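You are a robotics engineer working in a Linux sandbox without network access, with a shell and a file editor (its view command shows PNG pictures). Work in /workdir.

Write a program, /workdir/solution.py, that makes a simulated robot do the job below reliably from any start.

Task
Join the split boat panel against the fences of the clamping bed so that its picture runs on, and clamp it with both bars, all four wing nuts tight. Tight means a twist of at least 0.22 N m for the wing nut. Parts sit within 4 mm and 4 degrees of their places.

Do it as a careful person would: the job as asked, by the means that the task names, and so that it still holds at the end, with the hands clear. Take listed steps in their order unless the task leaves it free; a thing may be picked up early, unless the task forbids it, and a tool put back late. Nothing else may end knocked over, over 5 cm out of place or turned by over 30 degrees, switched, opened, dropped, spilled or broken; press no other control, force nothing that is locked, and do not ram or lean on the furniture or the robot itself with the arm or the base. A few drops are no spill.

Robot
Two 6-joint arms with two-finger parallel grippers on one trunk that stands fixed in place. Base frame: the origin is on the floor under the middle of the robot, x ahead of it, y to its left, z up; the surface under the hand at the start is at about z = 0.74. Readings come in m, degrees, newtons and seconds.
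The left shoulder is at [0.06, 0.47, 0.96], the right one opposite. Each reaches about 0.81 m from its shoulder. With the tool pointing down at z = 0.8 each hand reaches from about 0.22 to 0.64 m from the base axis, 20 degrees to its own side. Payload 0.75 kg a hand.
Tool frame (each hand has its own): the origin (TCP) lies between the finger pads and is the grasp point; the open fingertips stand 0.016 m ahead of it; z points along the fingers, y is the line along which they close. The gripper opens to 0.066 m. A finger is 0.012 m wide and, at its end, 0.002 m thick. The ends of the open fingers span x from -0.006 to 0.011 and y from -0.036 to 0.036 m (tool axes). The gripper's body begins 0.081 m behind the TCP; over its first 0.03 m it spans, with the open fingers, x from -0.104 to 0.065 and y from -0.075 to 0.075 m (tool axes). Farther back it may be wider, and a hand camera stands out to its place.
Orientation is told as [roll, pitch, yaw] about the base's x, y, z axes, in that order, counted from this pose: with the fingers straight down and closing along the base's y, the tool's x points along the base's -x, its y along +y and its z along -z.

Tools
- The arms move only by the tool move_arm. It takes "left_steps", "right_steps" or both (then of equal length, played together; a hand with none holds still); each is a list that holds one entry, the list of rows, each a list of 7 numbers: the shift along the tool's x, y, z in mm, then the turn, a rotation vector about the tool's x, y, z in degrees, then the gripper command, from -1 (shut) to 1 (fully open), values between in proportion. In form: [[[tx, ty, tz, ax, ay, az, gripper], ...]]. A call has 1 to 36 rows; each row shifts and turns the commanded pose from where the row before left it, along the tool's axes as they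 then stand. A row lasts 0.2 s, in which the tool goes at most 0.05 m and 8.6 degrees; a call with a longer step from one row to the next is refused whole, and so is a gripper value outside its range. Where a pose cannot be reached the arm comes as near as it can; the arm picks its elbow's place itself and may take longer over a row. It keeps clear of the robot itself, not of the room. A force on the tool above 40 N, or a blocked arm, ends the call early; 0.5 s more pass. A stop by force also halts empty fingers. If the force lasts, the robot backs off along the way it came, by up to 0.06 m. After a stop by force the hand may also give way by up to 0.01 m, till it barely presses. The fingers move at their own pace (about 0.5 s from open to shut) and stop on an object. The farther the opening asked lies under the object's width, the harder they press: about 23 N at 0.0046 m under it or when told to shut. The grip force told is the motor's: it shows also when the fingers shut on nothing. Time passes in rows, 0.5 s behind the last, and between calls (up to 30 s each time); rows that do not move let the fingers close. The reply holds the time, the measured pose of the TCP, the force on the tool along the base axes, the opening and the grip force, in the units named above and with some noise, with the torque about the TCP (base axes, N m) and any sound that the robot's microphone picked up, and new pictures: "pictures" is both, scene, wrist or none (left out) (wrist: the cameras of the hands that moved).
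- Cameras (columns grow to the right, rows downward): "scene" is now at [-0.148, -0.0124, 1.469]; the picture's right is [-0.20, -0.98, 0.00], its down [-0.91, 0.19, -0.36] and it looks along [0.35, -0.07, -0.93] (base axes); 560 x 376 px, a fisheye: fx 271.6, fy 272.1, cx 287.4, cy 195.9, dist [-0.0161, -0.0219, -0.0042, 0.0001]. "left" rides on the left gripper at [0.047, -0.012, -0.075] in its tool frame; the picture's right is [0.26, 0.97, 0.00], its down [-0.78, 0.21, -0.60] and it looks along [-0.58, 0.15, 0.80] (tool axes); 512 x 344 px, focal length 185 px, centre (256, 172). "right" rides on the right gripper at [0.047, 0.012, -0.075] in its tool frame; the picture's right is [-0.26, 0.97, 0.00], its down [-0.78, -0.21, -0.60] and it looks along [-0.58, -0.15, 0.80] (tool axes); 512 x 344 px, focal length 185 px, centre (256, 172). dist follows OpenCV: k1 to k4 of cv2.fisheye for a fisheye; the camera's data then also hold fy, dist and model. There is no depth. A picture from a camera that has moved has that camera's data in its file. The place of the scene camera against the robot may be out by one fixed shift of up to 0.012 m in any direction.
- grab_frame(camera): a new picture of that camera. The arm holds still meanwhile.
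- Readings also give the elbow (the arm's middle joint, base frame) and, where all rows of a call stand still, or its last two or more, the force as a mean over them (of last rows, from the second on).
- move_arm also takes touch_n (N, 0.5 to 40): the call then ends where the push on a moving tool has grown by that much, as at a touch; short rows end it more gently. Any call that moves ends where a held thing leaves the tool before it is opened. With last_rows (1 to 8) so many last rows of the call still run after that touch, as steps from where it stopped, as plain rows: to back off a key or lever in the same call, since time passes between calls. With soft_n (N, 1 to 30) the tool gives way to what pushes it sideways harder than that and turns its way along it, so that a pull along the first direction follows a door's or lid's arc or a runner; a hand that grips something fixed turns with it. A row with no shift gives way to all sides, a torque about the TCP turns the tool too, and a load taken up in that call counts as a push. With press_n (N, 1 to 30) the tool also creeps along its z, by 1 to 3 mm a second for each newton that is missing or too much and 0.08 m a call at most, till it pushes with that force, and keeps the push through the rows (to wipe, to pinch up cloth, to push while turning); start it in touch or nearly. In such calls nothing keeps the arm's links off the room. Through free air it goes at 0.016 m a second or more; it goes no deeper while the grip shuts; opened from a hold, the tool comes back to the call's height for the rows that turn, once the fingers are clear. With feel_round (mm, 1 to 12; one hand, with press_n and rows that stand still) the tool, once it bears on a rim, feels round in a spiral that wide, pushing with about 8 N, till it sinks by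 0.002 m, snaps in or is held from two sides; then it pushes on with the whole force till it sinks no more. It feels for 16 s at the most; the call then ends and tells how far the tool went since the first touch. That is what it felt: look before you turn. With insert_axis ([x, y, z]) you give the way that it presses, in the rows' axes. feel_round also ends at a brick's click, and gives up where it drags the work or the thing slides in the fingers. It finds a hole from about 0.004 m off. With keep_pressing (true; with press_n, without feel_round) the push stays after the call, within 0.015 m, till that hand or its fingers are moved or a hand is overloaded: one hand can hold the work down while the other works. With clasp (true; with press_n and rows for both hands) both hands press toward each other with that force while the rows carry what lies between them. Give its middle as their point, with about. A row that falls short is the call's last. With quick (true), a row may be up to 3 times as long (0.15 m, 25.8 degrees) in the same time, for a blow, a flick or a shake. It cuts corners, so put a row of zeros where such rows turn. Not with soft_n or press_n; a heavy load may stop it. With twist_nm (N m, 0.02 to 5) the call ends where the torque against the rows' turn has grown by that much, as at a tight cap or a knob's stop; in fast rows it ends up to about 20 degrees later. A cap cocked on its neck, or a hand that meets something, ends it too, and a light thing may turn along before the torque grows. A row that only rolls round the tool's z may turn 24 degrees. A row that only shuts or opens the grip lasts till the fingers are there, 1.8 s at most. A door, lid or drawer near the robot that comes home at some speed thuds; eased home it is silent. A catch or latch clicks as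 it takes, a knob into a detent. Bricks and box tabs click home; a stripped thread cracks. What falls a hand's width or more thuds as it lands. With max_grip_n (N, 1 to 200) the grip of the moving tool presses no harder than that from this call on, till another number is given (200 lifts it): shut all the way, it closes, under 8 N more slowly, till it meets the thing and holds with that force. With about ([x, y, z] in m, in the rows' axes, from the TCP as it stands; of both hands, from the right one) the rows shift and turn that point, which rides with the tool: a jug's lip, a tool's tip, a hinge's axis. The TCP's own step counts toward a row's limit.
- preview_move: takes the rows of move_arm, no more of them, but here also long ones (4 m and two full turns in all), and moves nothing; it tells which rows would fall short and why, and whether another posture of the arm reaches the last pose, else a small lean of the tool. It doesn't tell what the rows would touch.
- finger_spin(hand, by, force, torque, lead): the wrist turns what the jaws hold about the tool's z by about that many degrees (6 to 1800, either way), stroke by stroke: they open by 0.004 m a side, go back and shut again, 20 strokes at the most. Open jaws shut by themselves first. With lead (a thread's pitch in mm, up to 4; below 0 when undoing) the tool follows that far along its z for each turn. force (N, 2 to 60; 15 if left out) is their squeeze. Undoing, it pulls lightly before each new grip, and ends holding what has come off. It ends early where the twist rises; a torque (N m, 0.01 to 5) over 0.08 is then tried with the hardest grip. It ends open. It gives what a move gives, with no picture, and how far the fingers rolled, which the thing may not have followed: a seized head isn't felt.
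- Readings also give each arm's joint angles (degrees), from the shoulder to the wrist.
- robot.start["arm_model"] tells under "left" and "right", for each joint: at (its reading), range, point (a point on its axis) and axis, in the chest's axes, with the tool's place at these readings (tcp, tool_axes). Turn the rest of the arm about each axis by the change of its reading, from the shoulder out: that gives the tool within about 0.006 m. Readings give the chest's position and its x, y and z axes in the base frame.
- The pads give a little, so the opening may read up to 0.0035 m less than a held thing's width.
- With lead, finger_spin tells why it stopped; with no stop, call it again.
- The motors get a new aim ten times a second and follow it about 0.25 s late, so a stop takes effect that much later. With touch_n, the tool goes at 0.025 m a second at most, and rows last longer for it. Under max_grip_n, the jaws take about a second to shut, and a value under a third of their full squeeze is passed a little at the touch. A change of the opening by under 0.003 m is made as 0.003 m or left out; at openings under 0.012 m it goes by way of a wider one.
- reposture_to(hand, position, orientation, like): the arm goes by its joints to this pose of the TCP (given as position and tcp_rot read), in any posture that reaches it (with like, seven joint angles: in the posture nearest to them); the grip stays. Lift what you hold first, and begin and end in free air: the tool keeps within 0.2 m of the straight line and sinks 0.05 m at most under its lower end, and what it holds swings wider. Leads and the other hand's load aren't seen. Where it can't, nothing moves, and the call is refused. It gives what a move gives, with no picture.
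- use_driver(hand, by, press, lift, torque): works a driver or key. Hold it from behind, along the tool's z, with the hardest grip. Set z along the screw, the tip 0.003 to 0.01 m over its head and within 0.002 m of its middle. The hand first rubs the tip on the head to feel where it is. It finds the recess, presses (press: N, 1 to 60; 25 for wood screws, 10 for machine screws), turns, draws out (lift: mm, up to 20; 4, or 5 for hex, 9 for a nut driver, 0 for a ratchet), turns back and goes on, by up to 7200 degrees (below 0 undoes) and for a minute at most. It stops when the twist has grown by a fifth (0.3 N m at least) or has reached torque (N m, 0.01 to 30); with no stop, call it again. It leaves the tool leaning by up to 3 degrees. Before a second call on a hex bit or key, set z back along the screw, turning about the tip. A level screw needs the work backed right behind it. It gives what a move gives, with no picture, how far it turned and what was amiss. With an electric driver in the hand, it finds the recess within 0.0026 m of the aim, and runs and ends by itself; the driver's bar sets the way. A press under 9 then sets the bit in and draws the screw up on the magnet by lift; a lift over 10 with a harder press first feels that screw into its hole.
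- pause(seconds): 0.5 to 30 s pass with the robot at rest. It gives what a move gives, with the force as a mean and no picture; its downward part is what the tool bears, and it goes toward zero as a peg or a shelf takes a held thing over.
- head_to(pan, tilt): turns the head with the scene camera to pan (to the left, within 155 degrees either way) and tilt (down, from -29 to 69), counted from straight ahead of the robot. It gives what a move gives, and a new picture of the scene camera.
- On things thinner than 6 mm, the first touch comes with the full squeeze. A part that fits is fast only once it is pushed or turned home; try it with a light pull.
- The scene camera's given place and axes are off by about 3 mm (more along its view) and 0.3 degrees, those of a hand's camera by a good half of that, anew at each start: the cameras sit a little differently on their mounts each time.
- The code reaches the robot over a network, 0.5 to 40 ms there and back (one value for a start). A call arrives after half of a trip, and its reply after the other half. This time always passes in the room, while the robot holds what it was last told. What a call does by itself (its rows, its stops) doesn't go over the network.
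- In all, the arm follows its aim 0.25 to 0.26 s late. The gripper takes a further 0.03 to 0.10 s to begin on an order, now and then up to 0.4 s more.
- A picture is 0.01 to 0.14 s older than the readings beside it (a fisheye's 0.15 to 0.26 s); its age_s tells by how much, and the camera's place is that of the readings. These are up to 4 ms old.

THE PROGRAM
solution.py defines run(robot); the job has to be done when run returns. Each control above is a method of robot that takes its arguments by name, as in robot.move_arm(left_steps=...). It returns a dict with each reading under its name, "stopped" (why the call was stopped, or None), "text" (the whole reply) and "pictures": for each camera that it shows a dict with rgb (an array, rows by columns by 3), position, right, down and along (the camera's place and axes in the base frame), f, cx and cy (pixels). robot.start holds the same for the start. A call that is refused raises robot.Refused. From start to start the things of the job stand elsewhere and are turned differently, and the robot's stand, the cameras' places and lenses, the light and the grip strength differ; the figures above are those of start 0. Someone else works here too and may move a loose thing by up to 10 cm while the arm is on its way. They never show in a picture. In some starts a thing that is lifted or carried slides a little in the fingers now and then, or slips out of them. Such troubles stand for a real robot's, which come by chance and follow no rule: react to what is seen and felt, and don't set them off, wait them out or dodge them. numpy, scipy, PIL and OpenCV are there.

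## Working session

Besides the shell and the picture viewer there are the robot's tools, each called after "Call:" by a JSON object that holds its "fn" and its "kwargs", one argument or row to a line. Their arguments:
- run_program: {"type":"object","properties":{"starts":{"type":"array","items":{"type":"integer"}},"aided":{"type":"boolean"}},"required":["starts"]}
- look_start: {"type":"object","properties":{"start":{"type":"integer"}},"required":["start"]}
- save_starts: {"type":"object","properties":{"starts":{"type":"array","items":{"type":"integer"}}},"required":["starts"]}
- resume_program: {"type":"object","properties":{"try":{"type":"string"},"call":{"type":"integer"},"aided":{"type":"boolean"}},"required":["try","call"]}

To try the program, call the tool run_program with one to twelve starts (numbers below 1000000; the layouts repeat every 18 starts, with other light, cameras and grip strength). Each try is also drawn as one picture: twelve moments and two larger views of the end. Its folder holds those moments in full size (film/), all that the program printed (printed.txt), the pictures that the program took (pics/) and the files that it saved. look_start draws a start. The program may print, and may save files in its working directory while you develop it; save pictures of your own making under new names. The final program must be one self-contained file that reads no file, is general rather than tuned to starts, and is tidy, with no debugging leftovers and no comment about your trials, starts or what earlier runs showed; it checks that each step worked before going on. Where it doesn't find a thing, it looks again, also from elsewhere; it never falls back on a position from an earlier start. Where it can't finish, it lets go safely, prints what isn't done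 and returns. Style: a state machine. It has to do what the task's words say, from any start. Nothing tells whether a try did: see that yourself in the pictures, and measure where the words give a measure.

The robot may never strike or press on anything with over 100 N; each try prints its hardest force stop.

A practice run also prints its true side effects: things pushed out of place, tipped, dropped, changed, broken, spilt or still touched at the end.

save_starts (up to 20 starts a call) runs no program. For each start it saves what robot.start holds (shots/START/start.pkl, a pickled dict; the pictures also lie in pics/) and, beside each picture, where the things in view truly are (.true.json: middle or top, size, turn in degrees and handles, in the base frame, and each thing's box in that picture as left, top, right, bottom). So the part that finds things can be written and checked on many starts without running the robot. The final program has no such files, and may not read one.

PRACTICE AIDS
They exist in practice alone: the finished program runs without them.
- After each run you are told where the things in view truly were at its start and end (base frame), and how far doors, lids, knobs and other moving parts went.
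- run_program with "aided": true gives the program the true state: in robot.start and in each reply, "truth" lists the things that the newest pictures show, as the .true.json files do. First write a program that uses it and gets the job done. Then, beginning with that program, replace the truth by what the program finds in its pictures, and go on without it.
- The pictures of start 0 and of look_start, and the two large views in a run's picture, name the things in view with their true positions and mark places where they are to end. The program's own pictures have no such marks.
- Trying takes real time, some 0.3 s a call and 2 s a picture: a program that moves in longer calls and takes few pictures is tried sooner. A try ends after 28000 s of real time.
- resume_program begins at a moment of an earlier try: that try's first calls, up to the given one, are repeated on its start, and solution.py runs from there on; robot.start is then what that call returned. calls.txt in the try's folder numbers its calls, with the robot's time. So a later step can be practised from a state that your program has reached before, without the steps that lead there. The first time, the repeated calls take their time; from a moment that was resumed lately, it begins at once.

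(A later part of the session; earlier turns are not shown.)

Call:
{"fn": "run_program", "kwargs": {
  "starts": [166,167,168,169,170,171,172,176,186,189,191,200]
}}

```text
start 166: the program ran to its end; ended at 1457 s after 831 calls; force stops 0; side effects: none; picture: runs/055_start166/film.png
truly, at the start (base frame, m): sun piece middle [0.407, -0.391, 0.762], turned -3.0 degrees; red sail piece middle [0.428, 0.166, 0.762], turned -90.0 degrees; white sail piece middle [0.428, -0.25, 0.762], turned -90.0 degrees; sprig piece middle [0.428, 0.252, 0.762], turned -90.0 degrees; clamping bar middle [0.238, 0.171, 0.761], turned 108.0 degrees; clamping bar middle [0.268, -0.205, 0.762], turned -90.0 degrees; wing nut middle [0.483, 0.321, 0.761], turned 44.0 degrees; wing nut middle [0.504, -0.391, 0.761], turned 51.0 degrees; wing nut middle [0.297, 0.364, 0.75], turned -39.0 degrees; wing nut middle [0.329, -0.463, 0.747], turned -20.0 degrees; clamping bed middle [0.423, -0.045, 0.786], turned -90.0 degrees; clamp work board middle [0.393, -0.045, 0.749], turned -90.0 degrees; clamp leaflet middle [0.686, 0.038, 0.873], turned -83.0 degrees; blue work t-shirt middle [0.432, 0.502, 0.784], its own corners (two of the hem, then the upper outer ends) [[0.526, 0.51, 0.744], [0.422, 0.483, 0.742], [0.513, 0.631, 0.752], [0.501, 0.443, 0.741]], the middle of its top edge [0.322, 0.534, 0.744], 12% lying open
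truly, at the end (base frame, m): sun piece middle [0.423, 0.016, 0.782], turned -90.0 degrees; red sail piece middle [0.423, -0.021, 0.782], turned -90.0 degrees; white sail piece middle [0.423, -0.064, 0.782], turned -90.0 degrees; sprig piece middle [0.423, -0.103, 0.782], turned -90.0 degrees; clamping bar middle [0.478, -0.045, 0.802], turned 90.0 degrees; clamping bar middle [0.368, -0.043, 0.802], turned -90.0 degrees; wing nut middle [0.369, 0.071, 0.824], turned 151.0 degrees; wing nut middle [0.367, -0.159, 0.824], turned 58.0 degrees; wing nut middle [0.479, 0.07, 0.824], turned 121.0 degrees; wing nut middle [0.477, -0.16, 0.824], turned -136.0 degrees; blue work t-shirt middle [0.432, 0.502, 0.784], its own corners (two of the hem, then the upper outer ends) [[0.526, 0.51, 0.744], [0.422, 0.483, 0.742], [0.513, 0.631, 0.752], [0.501, 0.443, 0.741]], the middle of its top edge [0.322, 0.534, 0.744], 12% lying open; folded work t-shirt middle [0.413, 0.846, 0.769], turned -89.0 degrees
Trouble: no clear way for the left arm.
The panel is joined and clamped.

start 167: the program ran to its end; ended at 1335 s after 771 calls; force stops 0; side effects: none; picture: runs/055_start167/film.png
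truly, at the start (base frame, m): sun piece middle [0.528, -0.433, 0.762], turned -90.0 degrees; red sail piece middle [0.528, 0.066, 0.762], turned -90.0 degrees; white sail piece middle [0.528, -0.35, 0.762], turned -90.0 degrees; sprig piece middle [0.528, 0.152, 0.762], turned -90.0 degrees; clamping bar middle [0.368, 0.015, 0.762], turned -90.0 degrees; clamping bar middle [0.368, -0.305, 0.762], turned -90.0 degrees; wing nut middle [0.592, 0.239, 0.761], turned -5.0 degrees; wing nut middle [0.63, -0.538, 0.761], turned 28.0 degrees; wing nut middle [0.393, 0.198, 0.761], turned 128.0 degrees; wing nut middle [0.44, -0.506, 0.761], turned -177.0 degrees; clamping bed middle [0.523, -0.145, 0.786], turned -90.0 degrees; clamp work board middle [0.493, -0.145, 0.749], turned -90.0 degrees; clamp leaflet middle [0.774, -0.136, 0.873], turned -90.0 degrees; blue work t-shirt middle [0.532, 0.402, 0.784], its own corners (two of the hem, then the upper outer ends) [[0.626, 0.41, 0.744], [0.522, 0.383, 0.742], [0.613, 0.531, 0.752], [0.601, 0.343, 0.741]], the middle of its top edge [0.422, 0.434, 0.744], 12% lying open
truly, at the end (base frame, m): sun piece middle [0.522, -0.086, 0.782], turned -94.0 degrees; red sail piece middle [0.52, -0.123, 0.782], turned -94.0 degrees; white sail piece middle [0.516, -0.166, 0.782], turned -94.0 degrees; sprig piece middle [0.514, -0.206, 0.782], turned -94.0 degrees; clamping bar middle [0.573, -0.151, 0.802], turned -95.0 degrees; clamping bar middle [0.462, -0.143, 0.802], turned -94.0 degrees; wing nut middle [0.581, -0.037, 0.824], turned 116.0 degrees; wing nut middle [0.454, -0.257, 0.824], turned 42.0 degrees; wing nut middle [0.472, -0.028, 0.824], turned -109.0 degrees; wing nut middle [0.564, -0.266, 0.824],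 turned 37.0 degrees; blue work t-shirt middle [0.532, 0.402, 0.784], its own corners (two of the hem, then the upper outer ends) [[0.626, 0.41, 0.744], [0.522, 0.383, 0.742], [0.613, 0.531, 0.752], [0.601, 0.343, 0.741]], the middle of its top edge [0.422, 0.434, 0.744], 12% lying open; folded work t-shirt middle [0.513, 0.746, 0.769], turned -89.0 degrees; folded work t-shirt middle [0.53, 0.751, 0.749], turned -91.0 degrees; clamping bed middle [0.518, -0.147, 0.786], turned -94.0 degrees; clamp work board middle [0.487, -0.144, 0.749], turned -94.0 degrees
The panel is joined and clamped.

start 168: the program ran to its end; ended at 1491 s after 808 calls; force stops 0; side effects: none; picture: runs/055_start168/film.png
truly, at the start (base frame, m): sun piece middle [0.528, -0.333, 0.762], turned -90.0 degrees; red sail piece middle [0.497, 0.172, 0.762], turned -98.0 degrees; white sail piece middle [0.528, -0.25, 0.762], turned -90.0 degrees; sprig piece middle [0.528, 0.252, 0.762], turned -90.0 degrees; clamping bar middle [0.333, 0.159, 0.76], turned 104.0 degrees; clamping bar middle [0.368, -0.205, 0.762], turned -90.0 degrees; wing nut middle [0.571, 0.379, 0.748], turned 111.0 degrees; wing nut middle [0.531, -0.44, 0.761], turned -123.0 degrees; wing nut middle [0.468, 0.364, 0.75], turned -12.0 degrees; wing nut middle [0.43, -0.451, 0.75], turned -157.0 degrees; clamp work board middle [0.494, -0.045, 0.749], turned -90.0 degrees; clamping bed middle [0.523, -0.045, 0.786], turned -90.0 degrees; blue work t-shirt middle [0.532, 0.503, 0.784], its own corners (two of the hem, then the upper outer ends) [[0.626, 0.511, 0.744], [0.521, 0.484, 0.742], [0.613, 0.631, 0.752], [0.601, 0.443, 0.741]], the middle of its top edge [0.422, 0.534, 0.744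], 12% lying open; clamp leaflet middle [0.783, 0.002, 0.873], turned -96.0 degrees
truly, at the end (base frame, m): sun piece middle [0.521, 0.014, 0.782], turned -89.0 degrees; red sail piece middle [0.521, -0.024, 0.782], turned -89.0 degrees; white sail piece middle [0.522, -0.067, 0.782], turned -89.0 degrees; sprig piece middle [0.523, -0.106, 0.782], turned -89.0 degrees; clamping bar middle [0.466, -0.048, 0.802], turned -89.0 degrees; clamping bar middle [0.577, -0.045, 0.802], turned 91.0 degrees; wing nut middle [0.465, 0.067, 0.824], turned 151.0 degrees; wing nut middle [0.468, -0.163, 0.824], turned -109.0 degrees; wing nut middle [0.575, 0.069, 0.824], turned -84.0 degrees; wing nut middle [0.578, -0.161, 0.824], turned -114.0 degrees; blue work t-shirt middle [0.532, 0.503, 0.784], its own corners (two of the hem, then the upper outer ends) [[0.626, 0.511, 0.744], [0.521, 0.484, 0.742], [0.613, 0.631, 0.752], [0.601, 0.443, 0.741]], the middle of its top edge [0.422, 0.534, 0.744], 12% lying open
Trouble: the sun piece is not where it was.
The panel is joined and clamped.

start 169: the program ran to its end; ended at 1550 s after 863 calls; force stops 0; side effects: none; picture: runs/055_start169/film.png
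truly, at the start (base frame, m): sun piece middle [0.528, -0.283, 0.762], turned -90.0 degrees; red sail piece middle [0.528, 0.216, 0.762], turned -90.0 degrees; white sail piece middle [0.528, -0.2, 0.762], turned -90.0 degrees; sprig piece middle [0.528, 0.302, 0.762], turned -90.0 degrees; clamping bar middle [0.314, 0.161, 0.753], turned 91.0 degrees; clamping bar middle [0.368, -0.155, 0.762], turned -90.0 degrees; wing nut middle [0.627, 0.359, 0.761], turned 106.0 degrees; wing nut middle [0.657, -0.371, 0.75], turned -149.0 degrees; wing nut middle [0.416, 0.399, 0.761], turned -48.0 degrees; wing nut middle [0.431, -0.379, 0.761], turned 111.0 degrees; clamp work board middle [0.493, 0.005, 0.749], turned -90.0 degrees; clamping bed middle [0.523, 0.005, 0.786], turned -90.0 degrees; blue work t-shirt middle [0.532, 0.552, 0.784], its own corners (two of the hem, then the upper outer ends) [[0.626, 0.56, 0.744], [0.522, 0.533, 0.742], [0.613, 0.681, 0.752], [0.601, 0.493, 0.741]], the middle of its top edge [0.422, 0.584, 0.744], 12% lying open
truly, at the end (base frame, m): sun piece middle [0.523, 0.068, 0.782], turned -90.0 degrees; red sail piece middle [0.523, 0.03, 0.782], turned -91.0 degrees; white sail piece middle [0.522, -0.014, 0.782], turned -91.0 degrees; sprig piece middle [0.522, -0.053, 0.782], turned -91.0 degrees; clamping bar middle [0.467, 0.008, 0.802], turned -91.0 degrees; clamping bar middle [0.577, 0.007, 0.802], turned 90.0 degrees; wing nut middle [0.576, -0.107, 0.824], turned 63.0 degrees; wing nut middle [0.466, -0.106, 0.824], turned 63.0 degrees; blue work t-shirt middle [0.532, 0.552, 0.784], its own corners (two of the hem, then the upper outer ends) [[0.626, 0.56, 0.744], [0.522, 0.533, 0.742], [0.613, 0.681, 0.752],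 [0.601, 0.493, 0.741]], the middle of its top edge [0.422, 0.584, 0.744], 12% lying open
Trouble: the white sail piece is not where it was.
The panel is joined and clamped.

start 170: the program ran to its end; ended at 1413 s after 825 calls; force stops 0; side effects: none; picture: runs/055_start170/film.png
truly, at the start (base frame, m): sun piece middle [0.632, -0.458, 0.758], turned 97.0 degrees; red sail piece middle [0.528, 0.166, 0.762], turned -90.0 degrees; white sail piece middle [0.528, -0.25, 0.762], turned -90.0 degrees; sprig piece middle [0.528, 0.252, 0.762], turned -90.0 degrees; clamping bar middle [0.354, 0.09, 0.762], turned -80.0 degrees; clamping bar middle [0.346, -0.248, 0.762], turned 95.0 degrees; wing nut middle [0.604, 0.317, 0.761], turned 150.0 degrees; wing nut middle [0.593, -0.386, 0.761], turned -178.0 degrees; wing nut middle [0.505, 0.323, 0.761], turned 167.0 degrees; wing nut middle [0.406, -0.361, 0.761], turned 30.0 degrees; clamp work board middle [0.493, -0.045, 0.749], turned -90.0 degrees; clamping bed middle [0.523, -0.045, 0.786], turned -90.0 degrees
truly, at the end (base frame, m): sun piece middle [0.523, 0.014, 0.782], turned -91.0 degrees; red sail piece middle [0.523, -0.023, 0.782], turned -91.0 degrees; white sail piece middle [0.522, -0.066, 0.782], turned -91.0 degrees; sprig piece middle [0.521, -0.105, 0.782], turned -91.0 degrees; clamping bar middle [0.577, -0.049, 0.802], turned -92.0 degrees; clamping bar middle [0.466, -0.045, 0.802], turned -92.0 degrees; wing nut middle [0.58, 0.067, 0.824], turned 149.0 degrees; wing nut middle [0.464, -0.16, 0.824], turned 62.0 degrees; wing nut middle [0.47, 0.07, 0.824], turned -32.0 degrees; wing nut middle [0.574, -0.163, 0.824], turned -118.0 degrees;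 blue work t-shirt middle [0.532, 0.502, 0.783], its own corners (two of the hem, then the upper outer ends) [[0.626, 0.51, 0.744], [0.522, 0.483, 0.742], [0.613, 0.631, 0.752], [0.601, 0.443, 0.741]], the middle of its top edge [0.422, 0.534, 0.744], 12% lying open
The panel is joined and clamped.

start 171: the program ran to its end; ended at 1755 s after 1024 calls; force stops 0; side effects: none; picture: runs/055_start171/film.png
truly, at the start (base frame, m): sun piece middle [0.628, -0.383, 0.762], turned -90.0 degrees; red sail piece middle [0.628, 0.116, 0.762], turned -90.0 degrees; white sail piece middle [0.628, -0.3, 0.762], turned -90.0 degrees; sprig piece middle [0.688, 0.231, 0.762], turned -84.0 degrees; clamping bar middle [0.458, 0.042, 0.762], turned 78.0 degrees; clamping bar middle [0.468, -0.255, 0.762], turned -90.0 degrees; wing nut middle [0.718, 0.334, 0.749], turned 180.0 degrees; wing nut middle [0.548, 0.32, 0.75], turned -122.0 degrees; wing nut middle [0.489, -0.458, 0.761], turned -105.0 degrees; clamp work board middle [0.594, -0.095, 0.749], turned -90.0 degrees; clamping bed middle [0.623, -0.095, 0.786], turned -90.0 degrees
truly, at the end (base frame, m): sun piece middle [0.615, -0.032, 0.782], turned -89.0 degrees; red sail piece middle [0.616, -0.069, 0.782], turned -89.0 degrees; white sail piece middle [0.616, -0.113, 0.782], turned -90.0 degrees; sprig piece middle [0.616, -0.152, 0.782], turned -90.0 degrees; clamping bar middle [0.671, -0.092, 0.802], turned 90.0 degrees; clamping bar middle [0.561, -0.093, 0.802], turned 91.0 degrees; wing nut middle [0.669, 0.024, 0.824], turned -15.0 degrees; wing nut middle [0.559, 0.023, 0.824], turned 30.0 degrees; blue work t-shirt middle [0.632, 0.453, 0.784], its own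 corners (two of the hem, then the upper outer ends) [[0.726, 0.461, 0.744], [0.621, 0.434, 0.742], [0.713, 0.581, 0.752], [0.701, 0.393, 0.741]], the middle of its top edge [0.522, 0.484, 0.744], 12% lying open
Trouble: the left arm was stopped: stopped in row 10 (left hand): the held thing left the tool; the commanded pose is now the measured one.
The panel is joined and clamped.

start 172: the program ran to its end; ended at 1339 s after 755 calls; force stops 1, the hardest at 40 N; side effects: none; picture: runs/055_start172/film.png
truly, at the start (base frame, m): sun piece middle [0.528, -0.333, 0.762], turned -90.0 degrees; red sail piece middle [0.528, 0.166, 0.762], turned -90.0 degrees; white sail piece middle [0.506, -0.26, 0.762], turned -91.0 degrees; sprig piece middle [0.528, 0.252, 0.762], turned -90.0 degrees; clamping bar middle [0.331, 0.156, 0.759], turned -97.0 degrees; clamping bar middle [0.368, -0.205, 0.762], turned -90.0 degrees; wing nut middle [0.595, 0.34, 0.761], turned 75.0 degrees; wing nut middle [0.641, -0.395, 0.761], turned 174.0 degrees; wing nut middle [0.428, 0.314, 0.761], turned -15.0 degrees; wing nut middle [0.48, -0.412, 0.761], turned 3.0 degrees; clamp work board middle [0.493, -0.045, 0.749], turned -90.0 degrees; clamping bed middle [0.523, -0.045, 0.786], turned -90.0 degrees
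truly, at the end (base frame, m): sun piece middle [0.519, 0.011, 0.782], turned -90.0 degrees; red sail piece middle [0.52, -0.026, 0.782], turned -90.0 degrees; white sail piece middle [0.52, -0.069, 0.782], turned -90.0 degrees; sprig piece middle [0.52, -0.108, 0.782], turned -90.0 degrees; clamping bar middle [0.465, -0.048, 0.802], turned 90.0 degrees; clamping bar middle [0.576, -0.048, 0.802], turned 90.0 degrees; wing nut middle [0.576, 0.067, 0.824], turned -60.0 degrees; wing nut middle [0.465, -0.163, 0.824], turned 57.0 degrees; wing nut middle [0.466, 0.067, 0.824], turned 150.0 degrees; wing nut middle [0.575, -0.163, 0.824], turned -117.0 degrees; blue work t-shirt middle [0.532, 0.502, 0.784], its own corners (two of the hem, then the upper outer ends) [[0.626, 0.51, 0.744], [0.522, 0.483, 0.742], [0.613, 0.631, 0.752], [0.601, 0.443, 0.741]], the middle of its top edge [0.422, 0.534, 0.744], 12% lying open
The panel is joined and clamped.

start 176: the program ran to its end; ended at 1494 s after 881 calls; force stops 0; side effects: none; picture: runs/055_start176/film.png
truly, at the start (base frame, m): sun piece middle [0.528, -0.333, 0.762], turned -90.0 degrees; red sail piece middle [0.537, 0.146, 0.762], turned -91.0 degrees; white sail piece middle [0.528, -0.25, 0.762], turned -90.0 degrees; sprig piece middle [0.535, 0.222, 0.762], turned 93.0 degrees; clamping bar middle [0.314, 0.175, 0.753], turned 90.0 degrees; clamping bar middle [0.339, -0.253, 0.761], turned 76.0 degrees; wing nut middle [0.531, 0.338, 0.761], turned 101.0 degrees; wing nut middle [0.415, 0.347, 0.761], turned -48.0 degrees; clamp work board middle [0.493, -0.045, 0.749], turned -90.0 degrees; clamping bed middle [0.523, -0.045, 0.786], turned -90.0 degrees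; blue work t-shirt middle [0.532, 0.502, 0.784], its own corners (two of the hem, then the upper outer ends) [[0.626, 0.51, 0.744], [0.522, 0.483, 0.742], [0.613, 0.631, 0.752], [0.601, 0.443, 0.741]], the middle of its top edge [0.422, 0.534, 0.744], 12% lying open
truly, at the end (base frame, m): sun piece middle [0.52, 0.013, 0.782], turned -91.0 degrees; red sail piece middle [0.52, -0.024, 0.782], turned -91.0 degrees; white sail piece middle [0.52, -0.068, 0.782], turned -91.0 degrees; sprig piece middle [0.519, -0.107, 0.782], turned -91.0 degrees; clamping bar middle [0.575, -0.048, 0.802], turned 89.0 degrees; clamping bar middle [0.464, -0.047, 0.802], turned -91.0 degrees; wing nut middle [0.466, 0.068, 0.824], turned -29.0 degrees; wing nut middle [0.573, -0.163, 0.824], turned 52.0 degrees; wing nut middle [0.576, 0.067, 0.824], turned 30.0 degrees; wing nut middle [0.463, -0.162, 0.824], turned -100.0 degrees; blue work t-shirt middle [0.531, 0.502, 0.783], its own corners (two of the hem, then the upper outer ends) [[0.626, 0.51, 0.743], [0.522, 0.483, 0.742], [0.612, 0.632, 0.752], [0.601, 0.443, 0.741]], the middle of its top edge [0.422, 0.534, 0.744], 12% lying open
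Trouble: the white sail piece is not where it was.
The panel is joined and clamped.

start 186: the program ran to its end; ended at 1617 s after 949 calls; force stops 0; side effects: none; picture: runs/055_start186/film.png
truly, at the start (base frame, m): sun piece middle [0.528, -0.333, 0.762], turned -90.0 degrees; red sail piece middle [0.497, 0.172, 0.762], turned -98.0 degrees; white sail piece middle [0.528, -0.25, 0.762], turned -90.0 degrees; sprig piece middle [0.528, 0.252, 0.762], turned -90.0 degrees; clamping bar middle [0.333, 0.159, 0.76], turned 104.0 degrees; clamping bar middle [0.368, -0.205, 0.762], turned -90.0 degrees; wing nut middle [0.571, 0.379, 0.748], turned 111.0 degrees; wing nut middle [0.531, -0.44, 0.761], turned -123.0 degrees; wing nut middle [0.468, 0.364, 0.75], turned -12.0 degrees; wing nut middle [0.43, -0.451, 0.75], turned -157.0 degrees; clamp work board middle [0.494, -0.045, 0.749], turned -90.0 degrees; clamping bed middle [0.523, -0.045, 0.786], turned -90.0 degrees
truly, at the end (base frame, m): sun piece middle [0.526, 0.012, 0.782], turned -92.0 degrees; red sail piece middle [0.524, -0.025, 0.782], turned -92.0 degrees; white sail piece middle [0.522, -0.068, 0.782], turned -92.0 degrees; sprig piece middle [0.52, -0.107, 0.782], turned -92.0 degrees; clamping bar middle [0.469, -0.045, 0.802], turned 88.0 degrees; clamping bar middle [0.579, -0.051, 0.802], turned 88.0 degrees; wing nut middle [0.473, 0.069, 0.824], turned 165.0 degrees; wing nut middle [0.465, -0.161, 0.824], turned -128.0 degrees; wing nut middle [0.583, 0.065, 0.824], turned -61.0 degrees; blue work t-shirt middle [0.532, 0.503, 0.784], its own corners (two of the hem, then the upper outer ends) [[0.626, 0.511, 0.744], [0.521, 0.484, 0.742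], [0.613, 0.631, 0.752], [0.601, 0.443, 0.741]], the middle of its top edge [0.422, 0.534, 0.744], 12% lying open
Trouble: the white sail piece is not where it was.
The panel is joined and clamped.

start 189: the program ran to its end; ended at 1738 s after 1007 calls; force stops 0; side effects: none; picture: runs/055_start189/film.png
truly, at the start (base frame, m): sun piece middle [0.628, -0.384, 0.762], turned -90.0 degrees; red sail piece middle [0.628, 0.116, 0.762], turned -90.0 degrees; white sail piece middle [0.628, -0.3, 0.762], turned -90.0 degrees; sprig piece middle [0.688, 0.23, 0.762], turned -84.0 degrees; clamping bar middle [0.458, 0.042, 0.762], turned 78.0 degrees; clamping bar middle [0.468, -0.255, 0.762], turned -90.0 degrees; wing nut middle [0.619, -0.452, 0.761], turned 36.0 degrees; folded work t-shirt middle [0.613, 0.796, 0.769], turned -89.0 degrees; folded work t-shirt middle [0.63, 0.801, 0.749], turned -91.0 degrees; clamp work board middle [0.593, -0.095, 0.749], turned -90.0 degrees; clamping bed middle [0.623, -0.095, 0.786], turned -90.0 degrees; blue work t-shirt middle [0.632, 0.452, 0.784], its own corners (two of the hem, then the upper outer ends) [[0.726, 0.46, 0.744], [0.622, 0.433, 0.742], [0.713, 0.581, 0.752], [0.701, 0.393, 0.741]], the middle of its top edge [0.522, 0.484, 0.744], 12% lying open
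truly, at the end (base frame, m): sun piece middle [0.618, -0.033, 0.782], turned -88.0 degrees; red sail piece middle [0.62, -0.07, 0.782], turned -88.0 degrees; white sail piece middle [0.621, -0.114, 0.782], turned -88.0 degrees; sprig piece middle [0.623, -0.153, 0.782], turned -88.0 degrees; clamping bar middle [0.675, -0.091, 0.802], turned 91.0 degrees; clamping bar middle [0.565, -0.097, 0.802], turned 92.0 degrees; wing nut middle [0.671, 0.023, 0.824], turned 164.0 degrees; wing nut middle [0.561, 0.019, 0.824], turned -149.0 degrees; blue work t-shirt middle [0.632, 0.452, 0.784], its own corners (two of the hem, then the upper outer ends) [[0.726, 0.46, 0.744], [0.622, 0.433, 0.742], [0.713, 0.581, 0.752], [0.701, 0.393, 0.741]], the middle of its top edge [0.522, 0.484, 0.744], 12% lying open
Trouble: the left arm cannot go that way.
The panel is joined and clamped.

start 191: the program ran to its end; ended at 1497 s after 859 calls; force stops 0; side effects: none; picture: runs/055_start191/film.png
truly, at the start (base frame, m): sun piece middle [0.578, -0.283, 0.762], turned -90.0 degrees; red sail piece middle [0.596, 0.201, 0.762], turned 88.0 degrees; white sail piece middle [0.569, -0.204, 0.762], turned 85.0 degrees; sprig piece middle [0.578, 0.302, 0.762], turned -90.0 degrees; clamping bar middle [0.397, 0.14, 0.762], turned -90.0 degrees; clamping bar middle [0.418, -0.155, 0.762], turned -90.0 degrees; wing nut middle [0.613, 0.389, 0.761], turned 138.0 degrees; wing nut middle [0.622, -0.35, 0.761], turned -37.0 degrees; wing nut middle [0.542, 0.381, 0.761], turned 115.0 degrees; wing nut middle [0.548, -0.364, 0.761], turned -38.0 degrees; clamp work board middle [0.543, 0.005, 0.749], turned -90.0 degrees; clamping bed middle [0.573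, 0.005, 0.786], turned -90.0 degrees; blue work t-shirt middle [0.582, 0.552, 0.784], its own corners (two of the hem, then the upper outer ends) [[0.676, 0.56, 0.744], [0.572, 0.533, 0.742], [0.663, 0.681, 0.752], [0.651, 0.493, 0.741]], the middle of its top edge [0.472, 0.584, 0.744], 12% lying open
truly, at the end (base frame, m): sun piece middle [0.568, 0.064, 0.782], turned -89.0 degrees; red sail piece middle [0.57, 0.027, 0.782], turned -89.0 degrees; white sail piece middle [0.571, -0.016, 0.782], turned -89.0 degrees; sprig piece middle [0.571, -0.056, 0.782], turned -89.0 degrees; clamping bar middle [0.515, 0.003, 0.802], turned 91.0 degrees; clamping bar middle [0.626, 0.005, 0.802], turned 91.0 degrees; wing nut middle [0.513, 0.119, 0.824], turned 153.0 degrees; wing nut middle [0.627, -0.109, 0.824], turned -65.0 degrees; blue work t-shirt middle [0.582, 0.552, 0.784], its own corners (two of the hem, then the upper outer ends) [[0.676, 0.56, 0.744], [0.572, 0.533, 0.742], [0.663, 0.681, 0.752], [0.651, 0.493, 0.741]], the middle of its top edge [0.472, 0.584, 0.744], 12% lying open
The panel is joined and clamped.

start 200: the program ran to its end; ended at 1692 s after 976 calls; force stops 0; side effects: none; picture: runs/055_start200/film.png
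truly, at the start (base frame, m): sun piece middle [0.573, -0.347, 0.762], turned -172.0 degrees; red sail piece middle [0.478, 0.266, 0.762], turned -90.0 degrees; white sail piece middle [0.478, -0.15, 0.762], turned -90.0 degrees; sprig piece middle [0.478, 0.352, 0.762], turned -90.0 degrees; clamping bar middle [0.301, 0.331, 0.762], turned 98.0 degrees; clamping bar middle [0.318, -0.105, 0.762], turned -90.0 degrees; wing nut middle [0.482, 0.44, 0.761], turned -90.0 degrees; wing nut middle [0.473, -0.318, 0.761], turned 123.0 degrees; wing nut middle [0.397, 0.462, 0.752], turned 1.0 degrees; wing nut middle [0.413, -0.31, 0.764], turned -90.0 degrees; clamping bed middle [0.473, 0.055, 0.786], turned -90.0 degrees; clamp work board middle [0.443, 0.055, 0.749], turned -90.0 degrees; clamp leaflet middle [0.737, 0.006, 0.873], turned -90.0 degrees; blue work t-shirt middle [0.482, 0.603, 0.784], its own corners (two of the hem, then the upper outer ends) [[0.576, 0.611, 0.744], [0.471, 0.584, 0.742], [0.562, 0.731, 0.752], [0.551, 0.543, 0.741]], the middle of its top edge [0.372, 0.634, 0.744], 12% lying open
truly, at the end (base frame, m): sun piece middle [0.467, 0.115, 0.782], turned -90.0 degrees; red sail piece middle [0.467, 0.077, 0.782], turned -90.0 degrees; white sail piece middle [0.467, 0.034, 0.782], turned -90.0 degrees; sprig piece middle [0.467, -0.005, 0.782], turned -90.0 degrees; clamping bar middle [0.412, 0.055, 0.802], turned 90.0 degrees; clamping bar middle [0.523, 0.054, 0.802], turned -90.0 degrees; wing nut middle [0.522, -0.061, 0.824], turned 80.0 degrees; wing nut middle [0.412, 0.169, 0.824], turned -31.0 degrees; wing nut middle [0.412, -0.061, 0.824], turned -105.0 degrees; blue work t-shirt middle [0.481, 0.601, 0.782], its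 own corners (two of the hem, then the upper outer ends) [[0.576, 0.611, 0.743], [0.471, 0.584, 0.742], [0.562, 0.732, 0.752], [0.551, 0.543, 0.741]], the middle of its top edge [0.372, 0.634, 0.744], 12% lying open
Trouble: the left arm was stopped: stopped in row 3 (left hand): the held thing left the tool; the commanded pose is now the measured one.
Trouble: the left arm was stopped: stopped in row 4 (left hand): the held thing left the tool; the commanded pose is now the measured one.
Trouble: the left arm was stopped: stopped in row 6 (left hand): the held thing left the tool; the commanded pose is now the measured one.
The panel is joined and clamped.
```

```bash
cd /workdir; cat > /tmp/fin.py <<'E'
import numpy as np,glob,cv2
# true end places from the run's reply: 4 pieces, then the nuts in view (mm)
E={166:([(423,16),(423,-21),(423,-64),(423,-103)],[(369,71),(367,-159),(479,70),(477,-160)],[-90]*4),
167:([(522,-86),(520,-123),(516,-166),(514,-206)],[(581,-37),(454,-257),(472,-28),(564,-266)],[-94]*4),
168:([(521,14),(521,-24),(522,-67),(523,-106)],[(465,67),(468,-163),(575,69),(578,-161)],[-89]*4),
169:([(523,68),(523,30),(522,-14),(522,-53)],[(576,-107),(466,-106)],[-90,-91,-91,-91]),
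170:([(523,14),(523,-23),(522,-66),(521,-105)],[(580,67),(464,-160),(470,70),(574,-163)],[-91]*4),
171:([(615,-32),(616,-69),(616,-113),(616,-152)],[(669,24),(559,23)],[-89,-89,-90,-90]),
172:([(519,11),(520,-26),(520,-69),(520,-108)],[(576,67),(465,-163),(466,67),(575,-163)],[-90]*4),
176:([(520,13),(520,-24),(520,-68),(519,-107)],[(466,68),(573,-163),(576,67),(463,-162)],[-91]*4),
186:([(526,12),(524,-25),(522,-68),(520,-107)],[(473,69),(465,-161),(583,65)],[-92]*4),
189:([(618,-33),(620,-70),(621,-114),(623,-153)],[(671,23),(561,19)],[-88]*4),
191:([(568,64),(570,27),(571,-16),(571,-56)],[(513,119),(627,-109)],[-89]*4),
200:([(467,115),(467,77),(467,34),(467,-5)],[(522,-61),(412,169),(412,-61)],[-90]*4)}
for s,(p,n,yaw) in E.items():
    p=np.array(p)@[1,1j]; n=np.array(n)@[1,1j]; d=n-p.mean(); m=np.sign(d.real)*55+1j*np.sign(d.imag)*115
    r=np.sum((n-n.mean())*np.conj(m-m.mean())); r/=abs(r); q=(p-n.mean())/r+m.mean()
    print(s,' '.join('(%.1f,%.1f)'%(z.real,z.imag) for z in q),'yaw err %.1f'%np.abs(np.array(yaw)+90-np.angle(r,1)).max())
ims=[]
for s in (169,171,186,189,191,200):
    f=sorted(glob.glob('runs/055_start%d/pics/*.png'%s),key=lambda f:int(f.split('/')[-1].split('_')[0]))[-1]
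    im=cv2.imread(f); cv2.putText(im,'%d %s'%(s,f.split('/')[-1]),(5,335),0,.6,(0,255,255),2); ims.append(im)
cv2.imwrite('v/end055.png',np.vstack([np.hstack(ims[:3]),np.hstack(ims[3:])]))
E
python3 - < /tmp/fin.py; cmp solution.py runs/055_start200/solution.py && echo same; grep -n "^import\|^from" solution.py
```

```text
166 (-0.5,60.5) (-0.2,23.5) (0.2,-19.5) (0.5,-58.5) yaw err 0.5
167 (-0.5,61.1) (0.4,24.1) (-0.3,-19.1) (0.8,-59.1) yaw err 0.4
168 (0.4,61.0) (-0.2,23.0) (0.2,-20.0) (0.7,-59.0) yaw err 0.2
169 (0.4,59.5) (0.8,21.5) (0.2,-22.5) (0.5,-61.5) yaw err 0.5
170 (-0.6,60.5) (0.4,23.5) (0.5,-19.5) (0.5,-58.5) yaw err 0.5
171 (0.5,59.5) (1.2,22.5) (0.8,-21.5) (0.4,-60.5) yaw err 0.5
172 (-1.7,59.0) (-0.6,22.0) (-0.4,-21.0) (-0.3,-60.0) yaw err 0.2
176 (-0.2,60.5) (0.2,23.5) (0.8,-20.5) (0.2,-59.5) yaw err 0.3
186 (-0.1,60.0) (-0.8,22.9) (-1.3,-20.1) (-1.9,-59.2) yaw err 0.0
189 (0.0,61.0) (0.7,23.9) (0.1,-20.1) (0.7,-59.1) yaw err 0.1
191 (-1.0,59.0) (0.4,22.0) (0.6,-21.0) (-0.1,-61.0) yaw err 0.0
200 (0.0,61.0) (0.0,23.0) (0.0,-20.0) (0.0,-59.0) yaw err 0.0
same
7:import functools
8:import itertools
9:from dataclasses import dataclass, field, replace
11:import cv2
12:import numpy as np
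13:from scipy.optimize import least_squares, linprog
14:from scipy.spatial.transform import Rotation
```

View /workdir/v/end055.png

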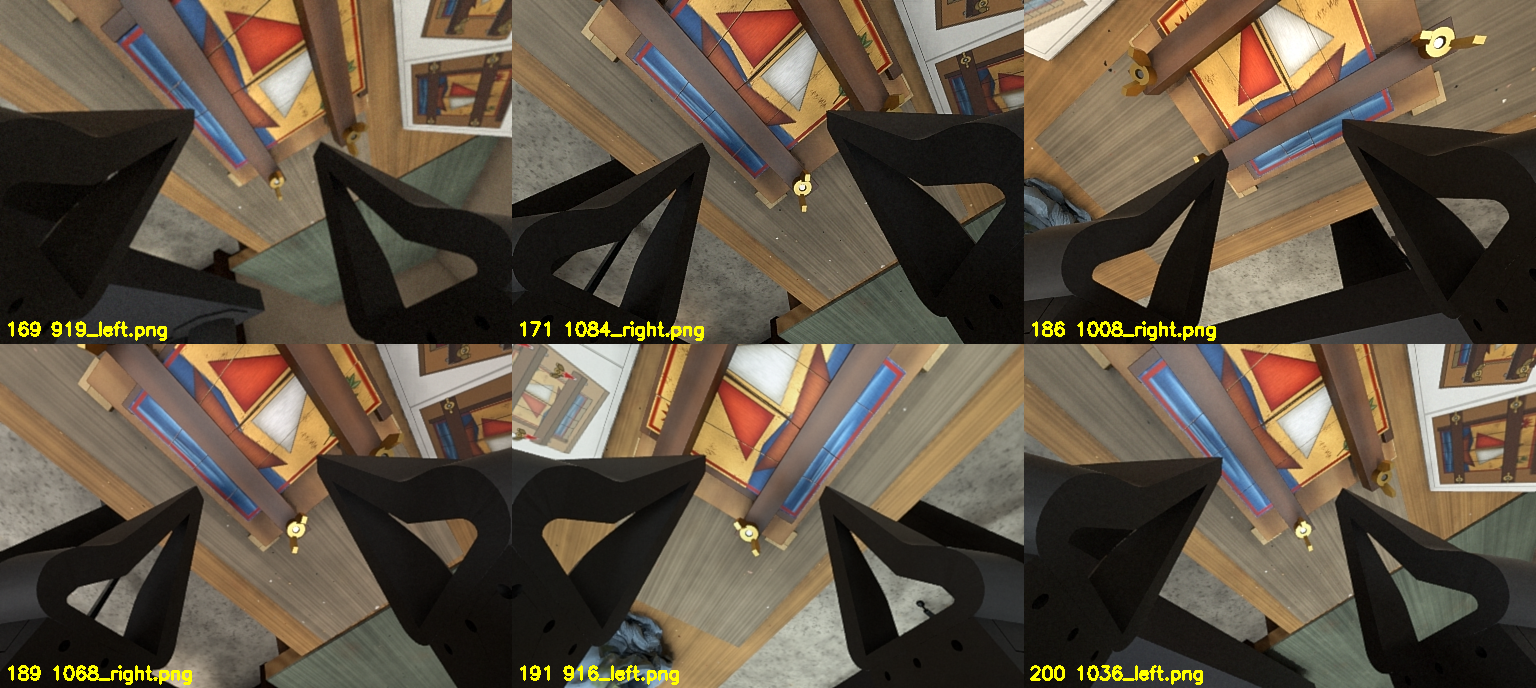

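```bash
cd /workdir; cat > /tmp/fin2.py <<'E'
import numpy as np,glob,cv2
rows=[]
for s in (169,186,191,200):
    fs=sorted(glob.glob('runs/055_start%d/pics/*.png'%s),key=lambda f:int(f.split('/')[-1].split('_')[0]))[-4:-1]
    r=[]
    for f in fs:
        im=cv2.resize(cv2.imread(f),(400,269),interpolation=cv2.INTER_AREA); cv2.putText(im,'%d %s'%(s,f.split('/')[-1]),(5,260),0,.5,(0,255,255),1); r.append(im)
    g=sorted(glob.glob('runs/055_start%d/film/*'%s)); 
    e=cv2.imread([x for x in g if cv2.imread(x) is not None][-1]); h,w=e.shape[:2]
    r.append(cv2.resize(e[int(h*.42):int(h*.72),int(w*.36):int(w*.66)],(400,269),interpolation=cv2.INTER_CUBIC))
    rows.append(np.hstack(r))
print(g[-2:],e.shape)
cv2.imwrite('v/end055b.png',np.vstack(rows))
E
python3 - < /tmp/fin2.py
```

```text
['runs/055_start200/film/10_1390s.png', 'runs/055_start200/film/11_1692s.png'] (400, 640, 3)
```

View /workdir/v/end055b.png

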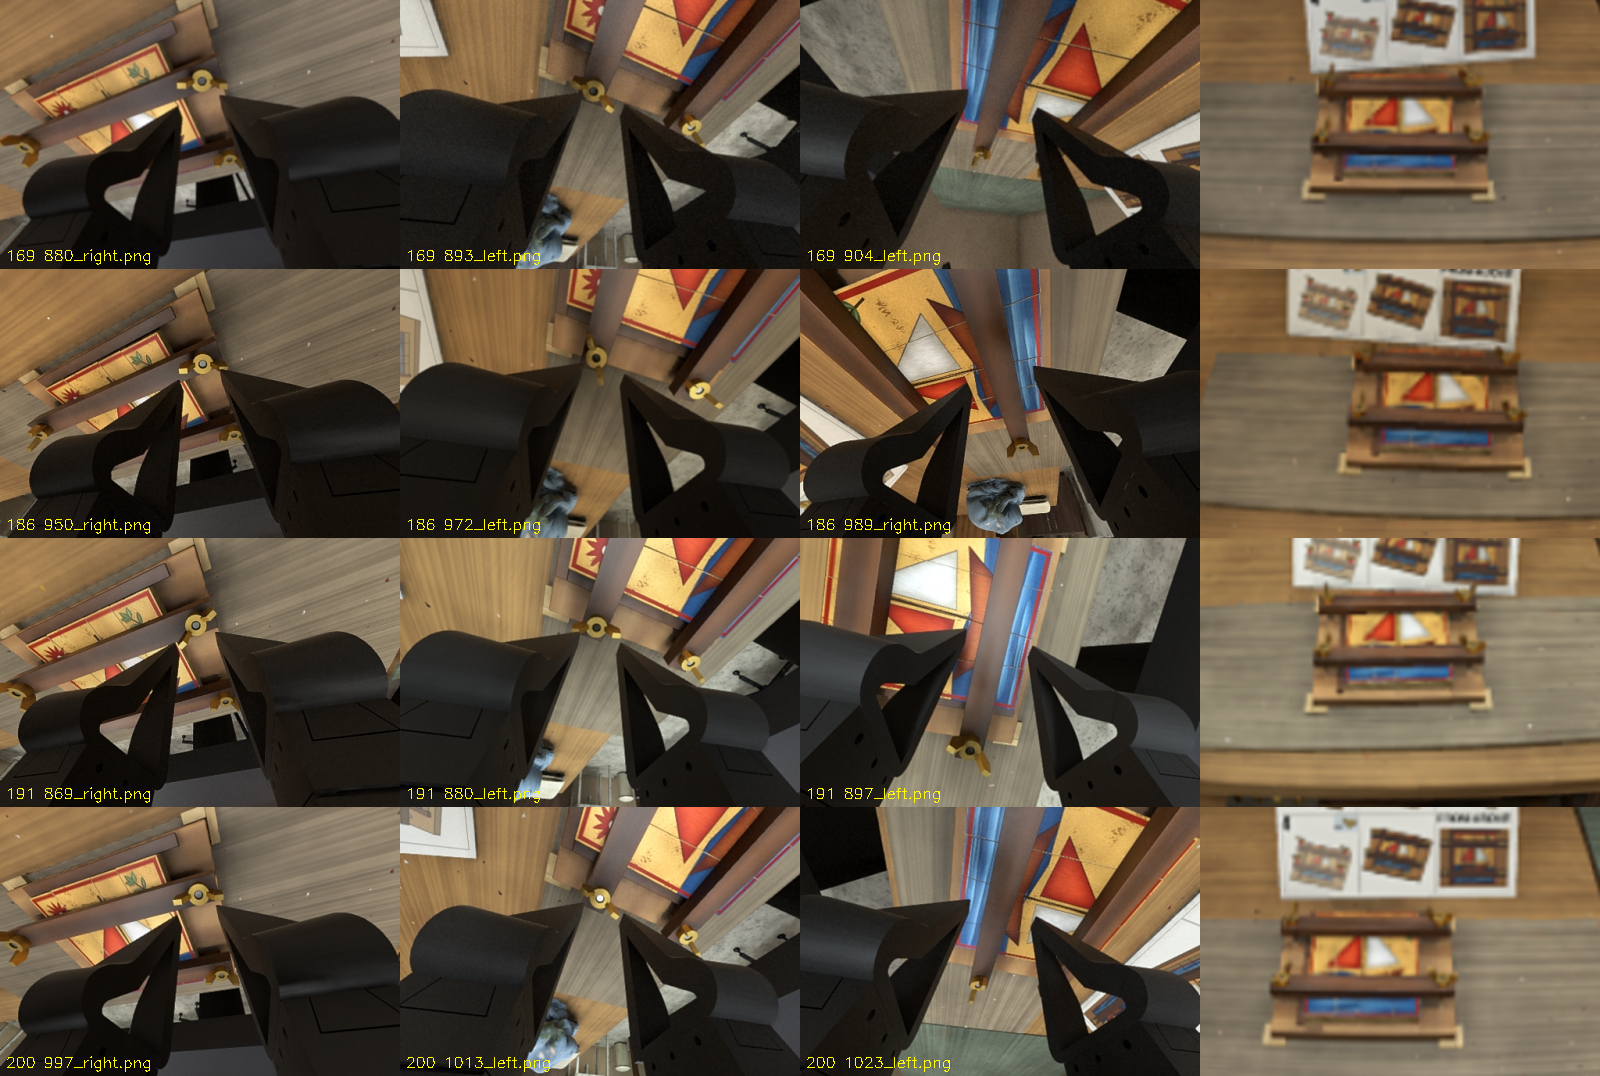

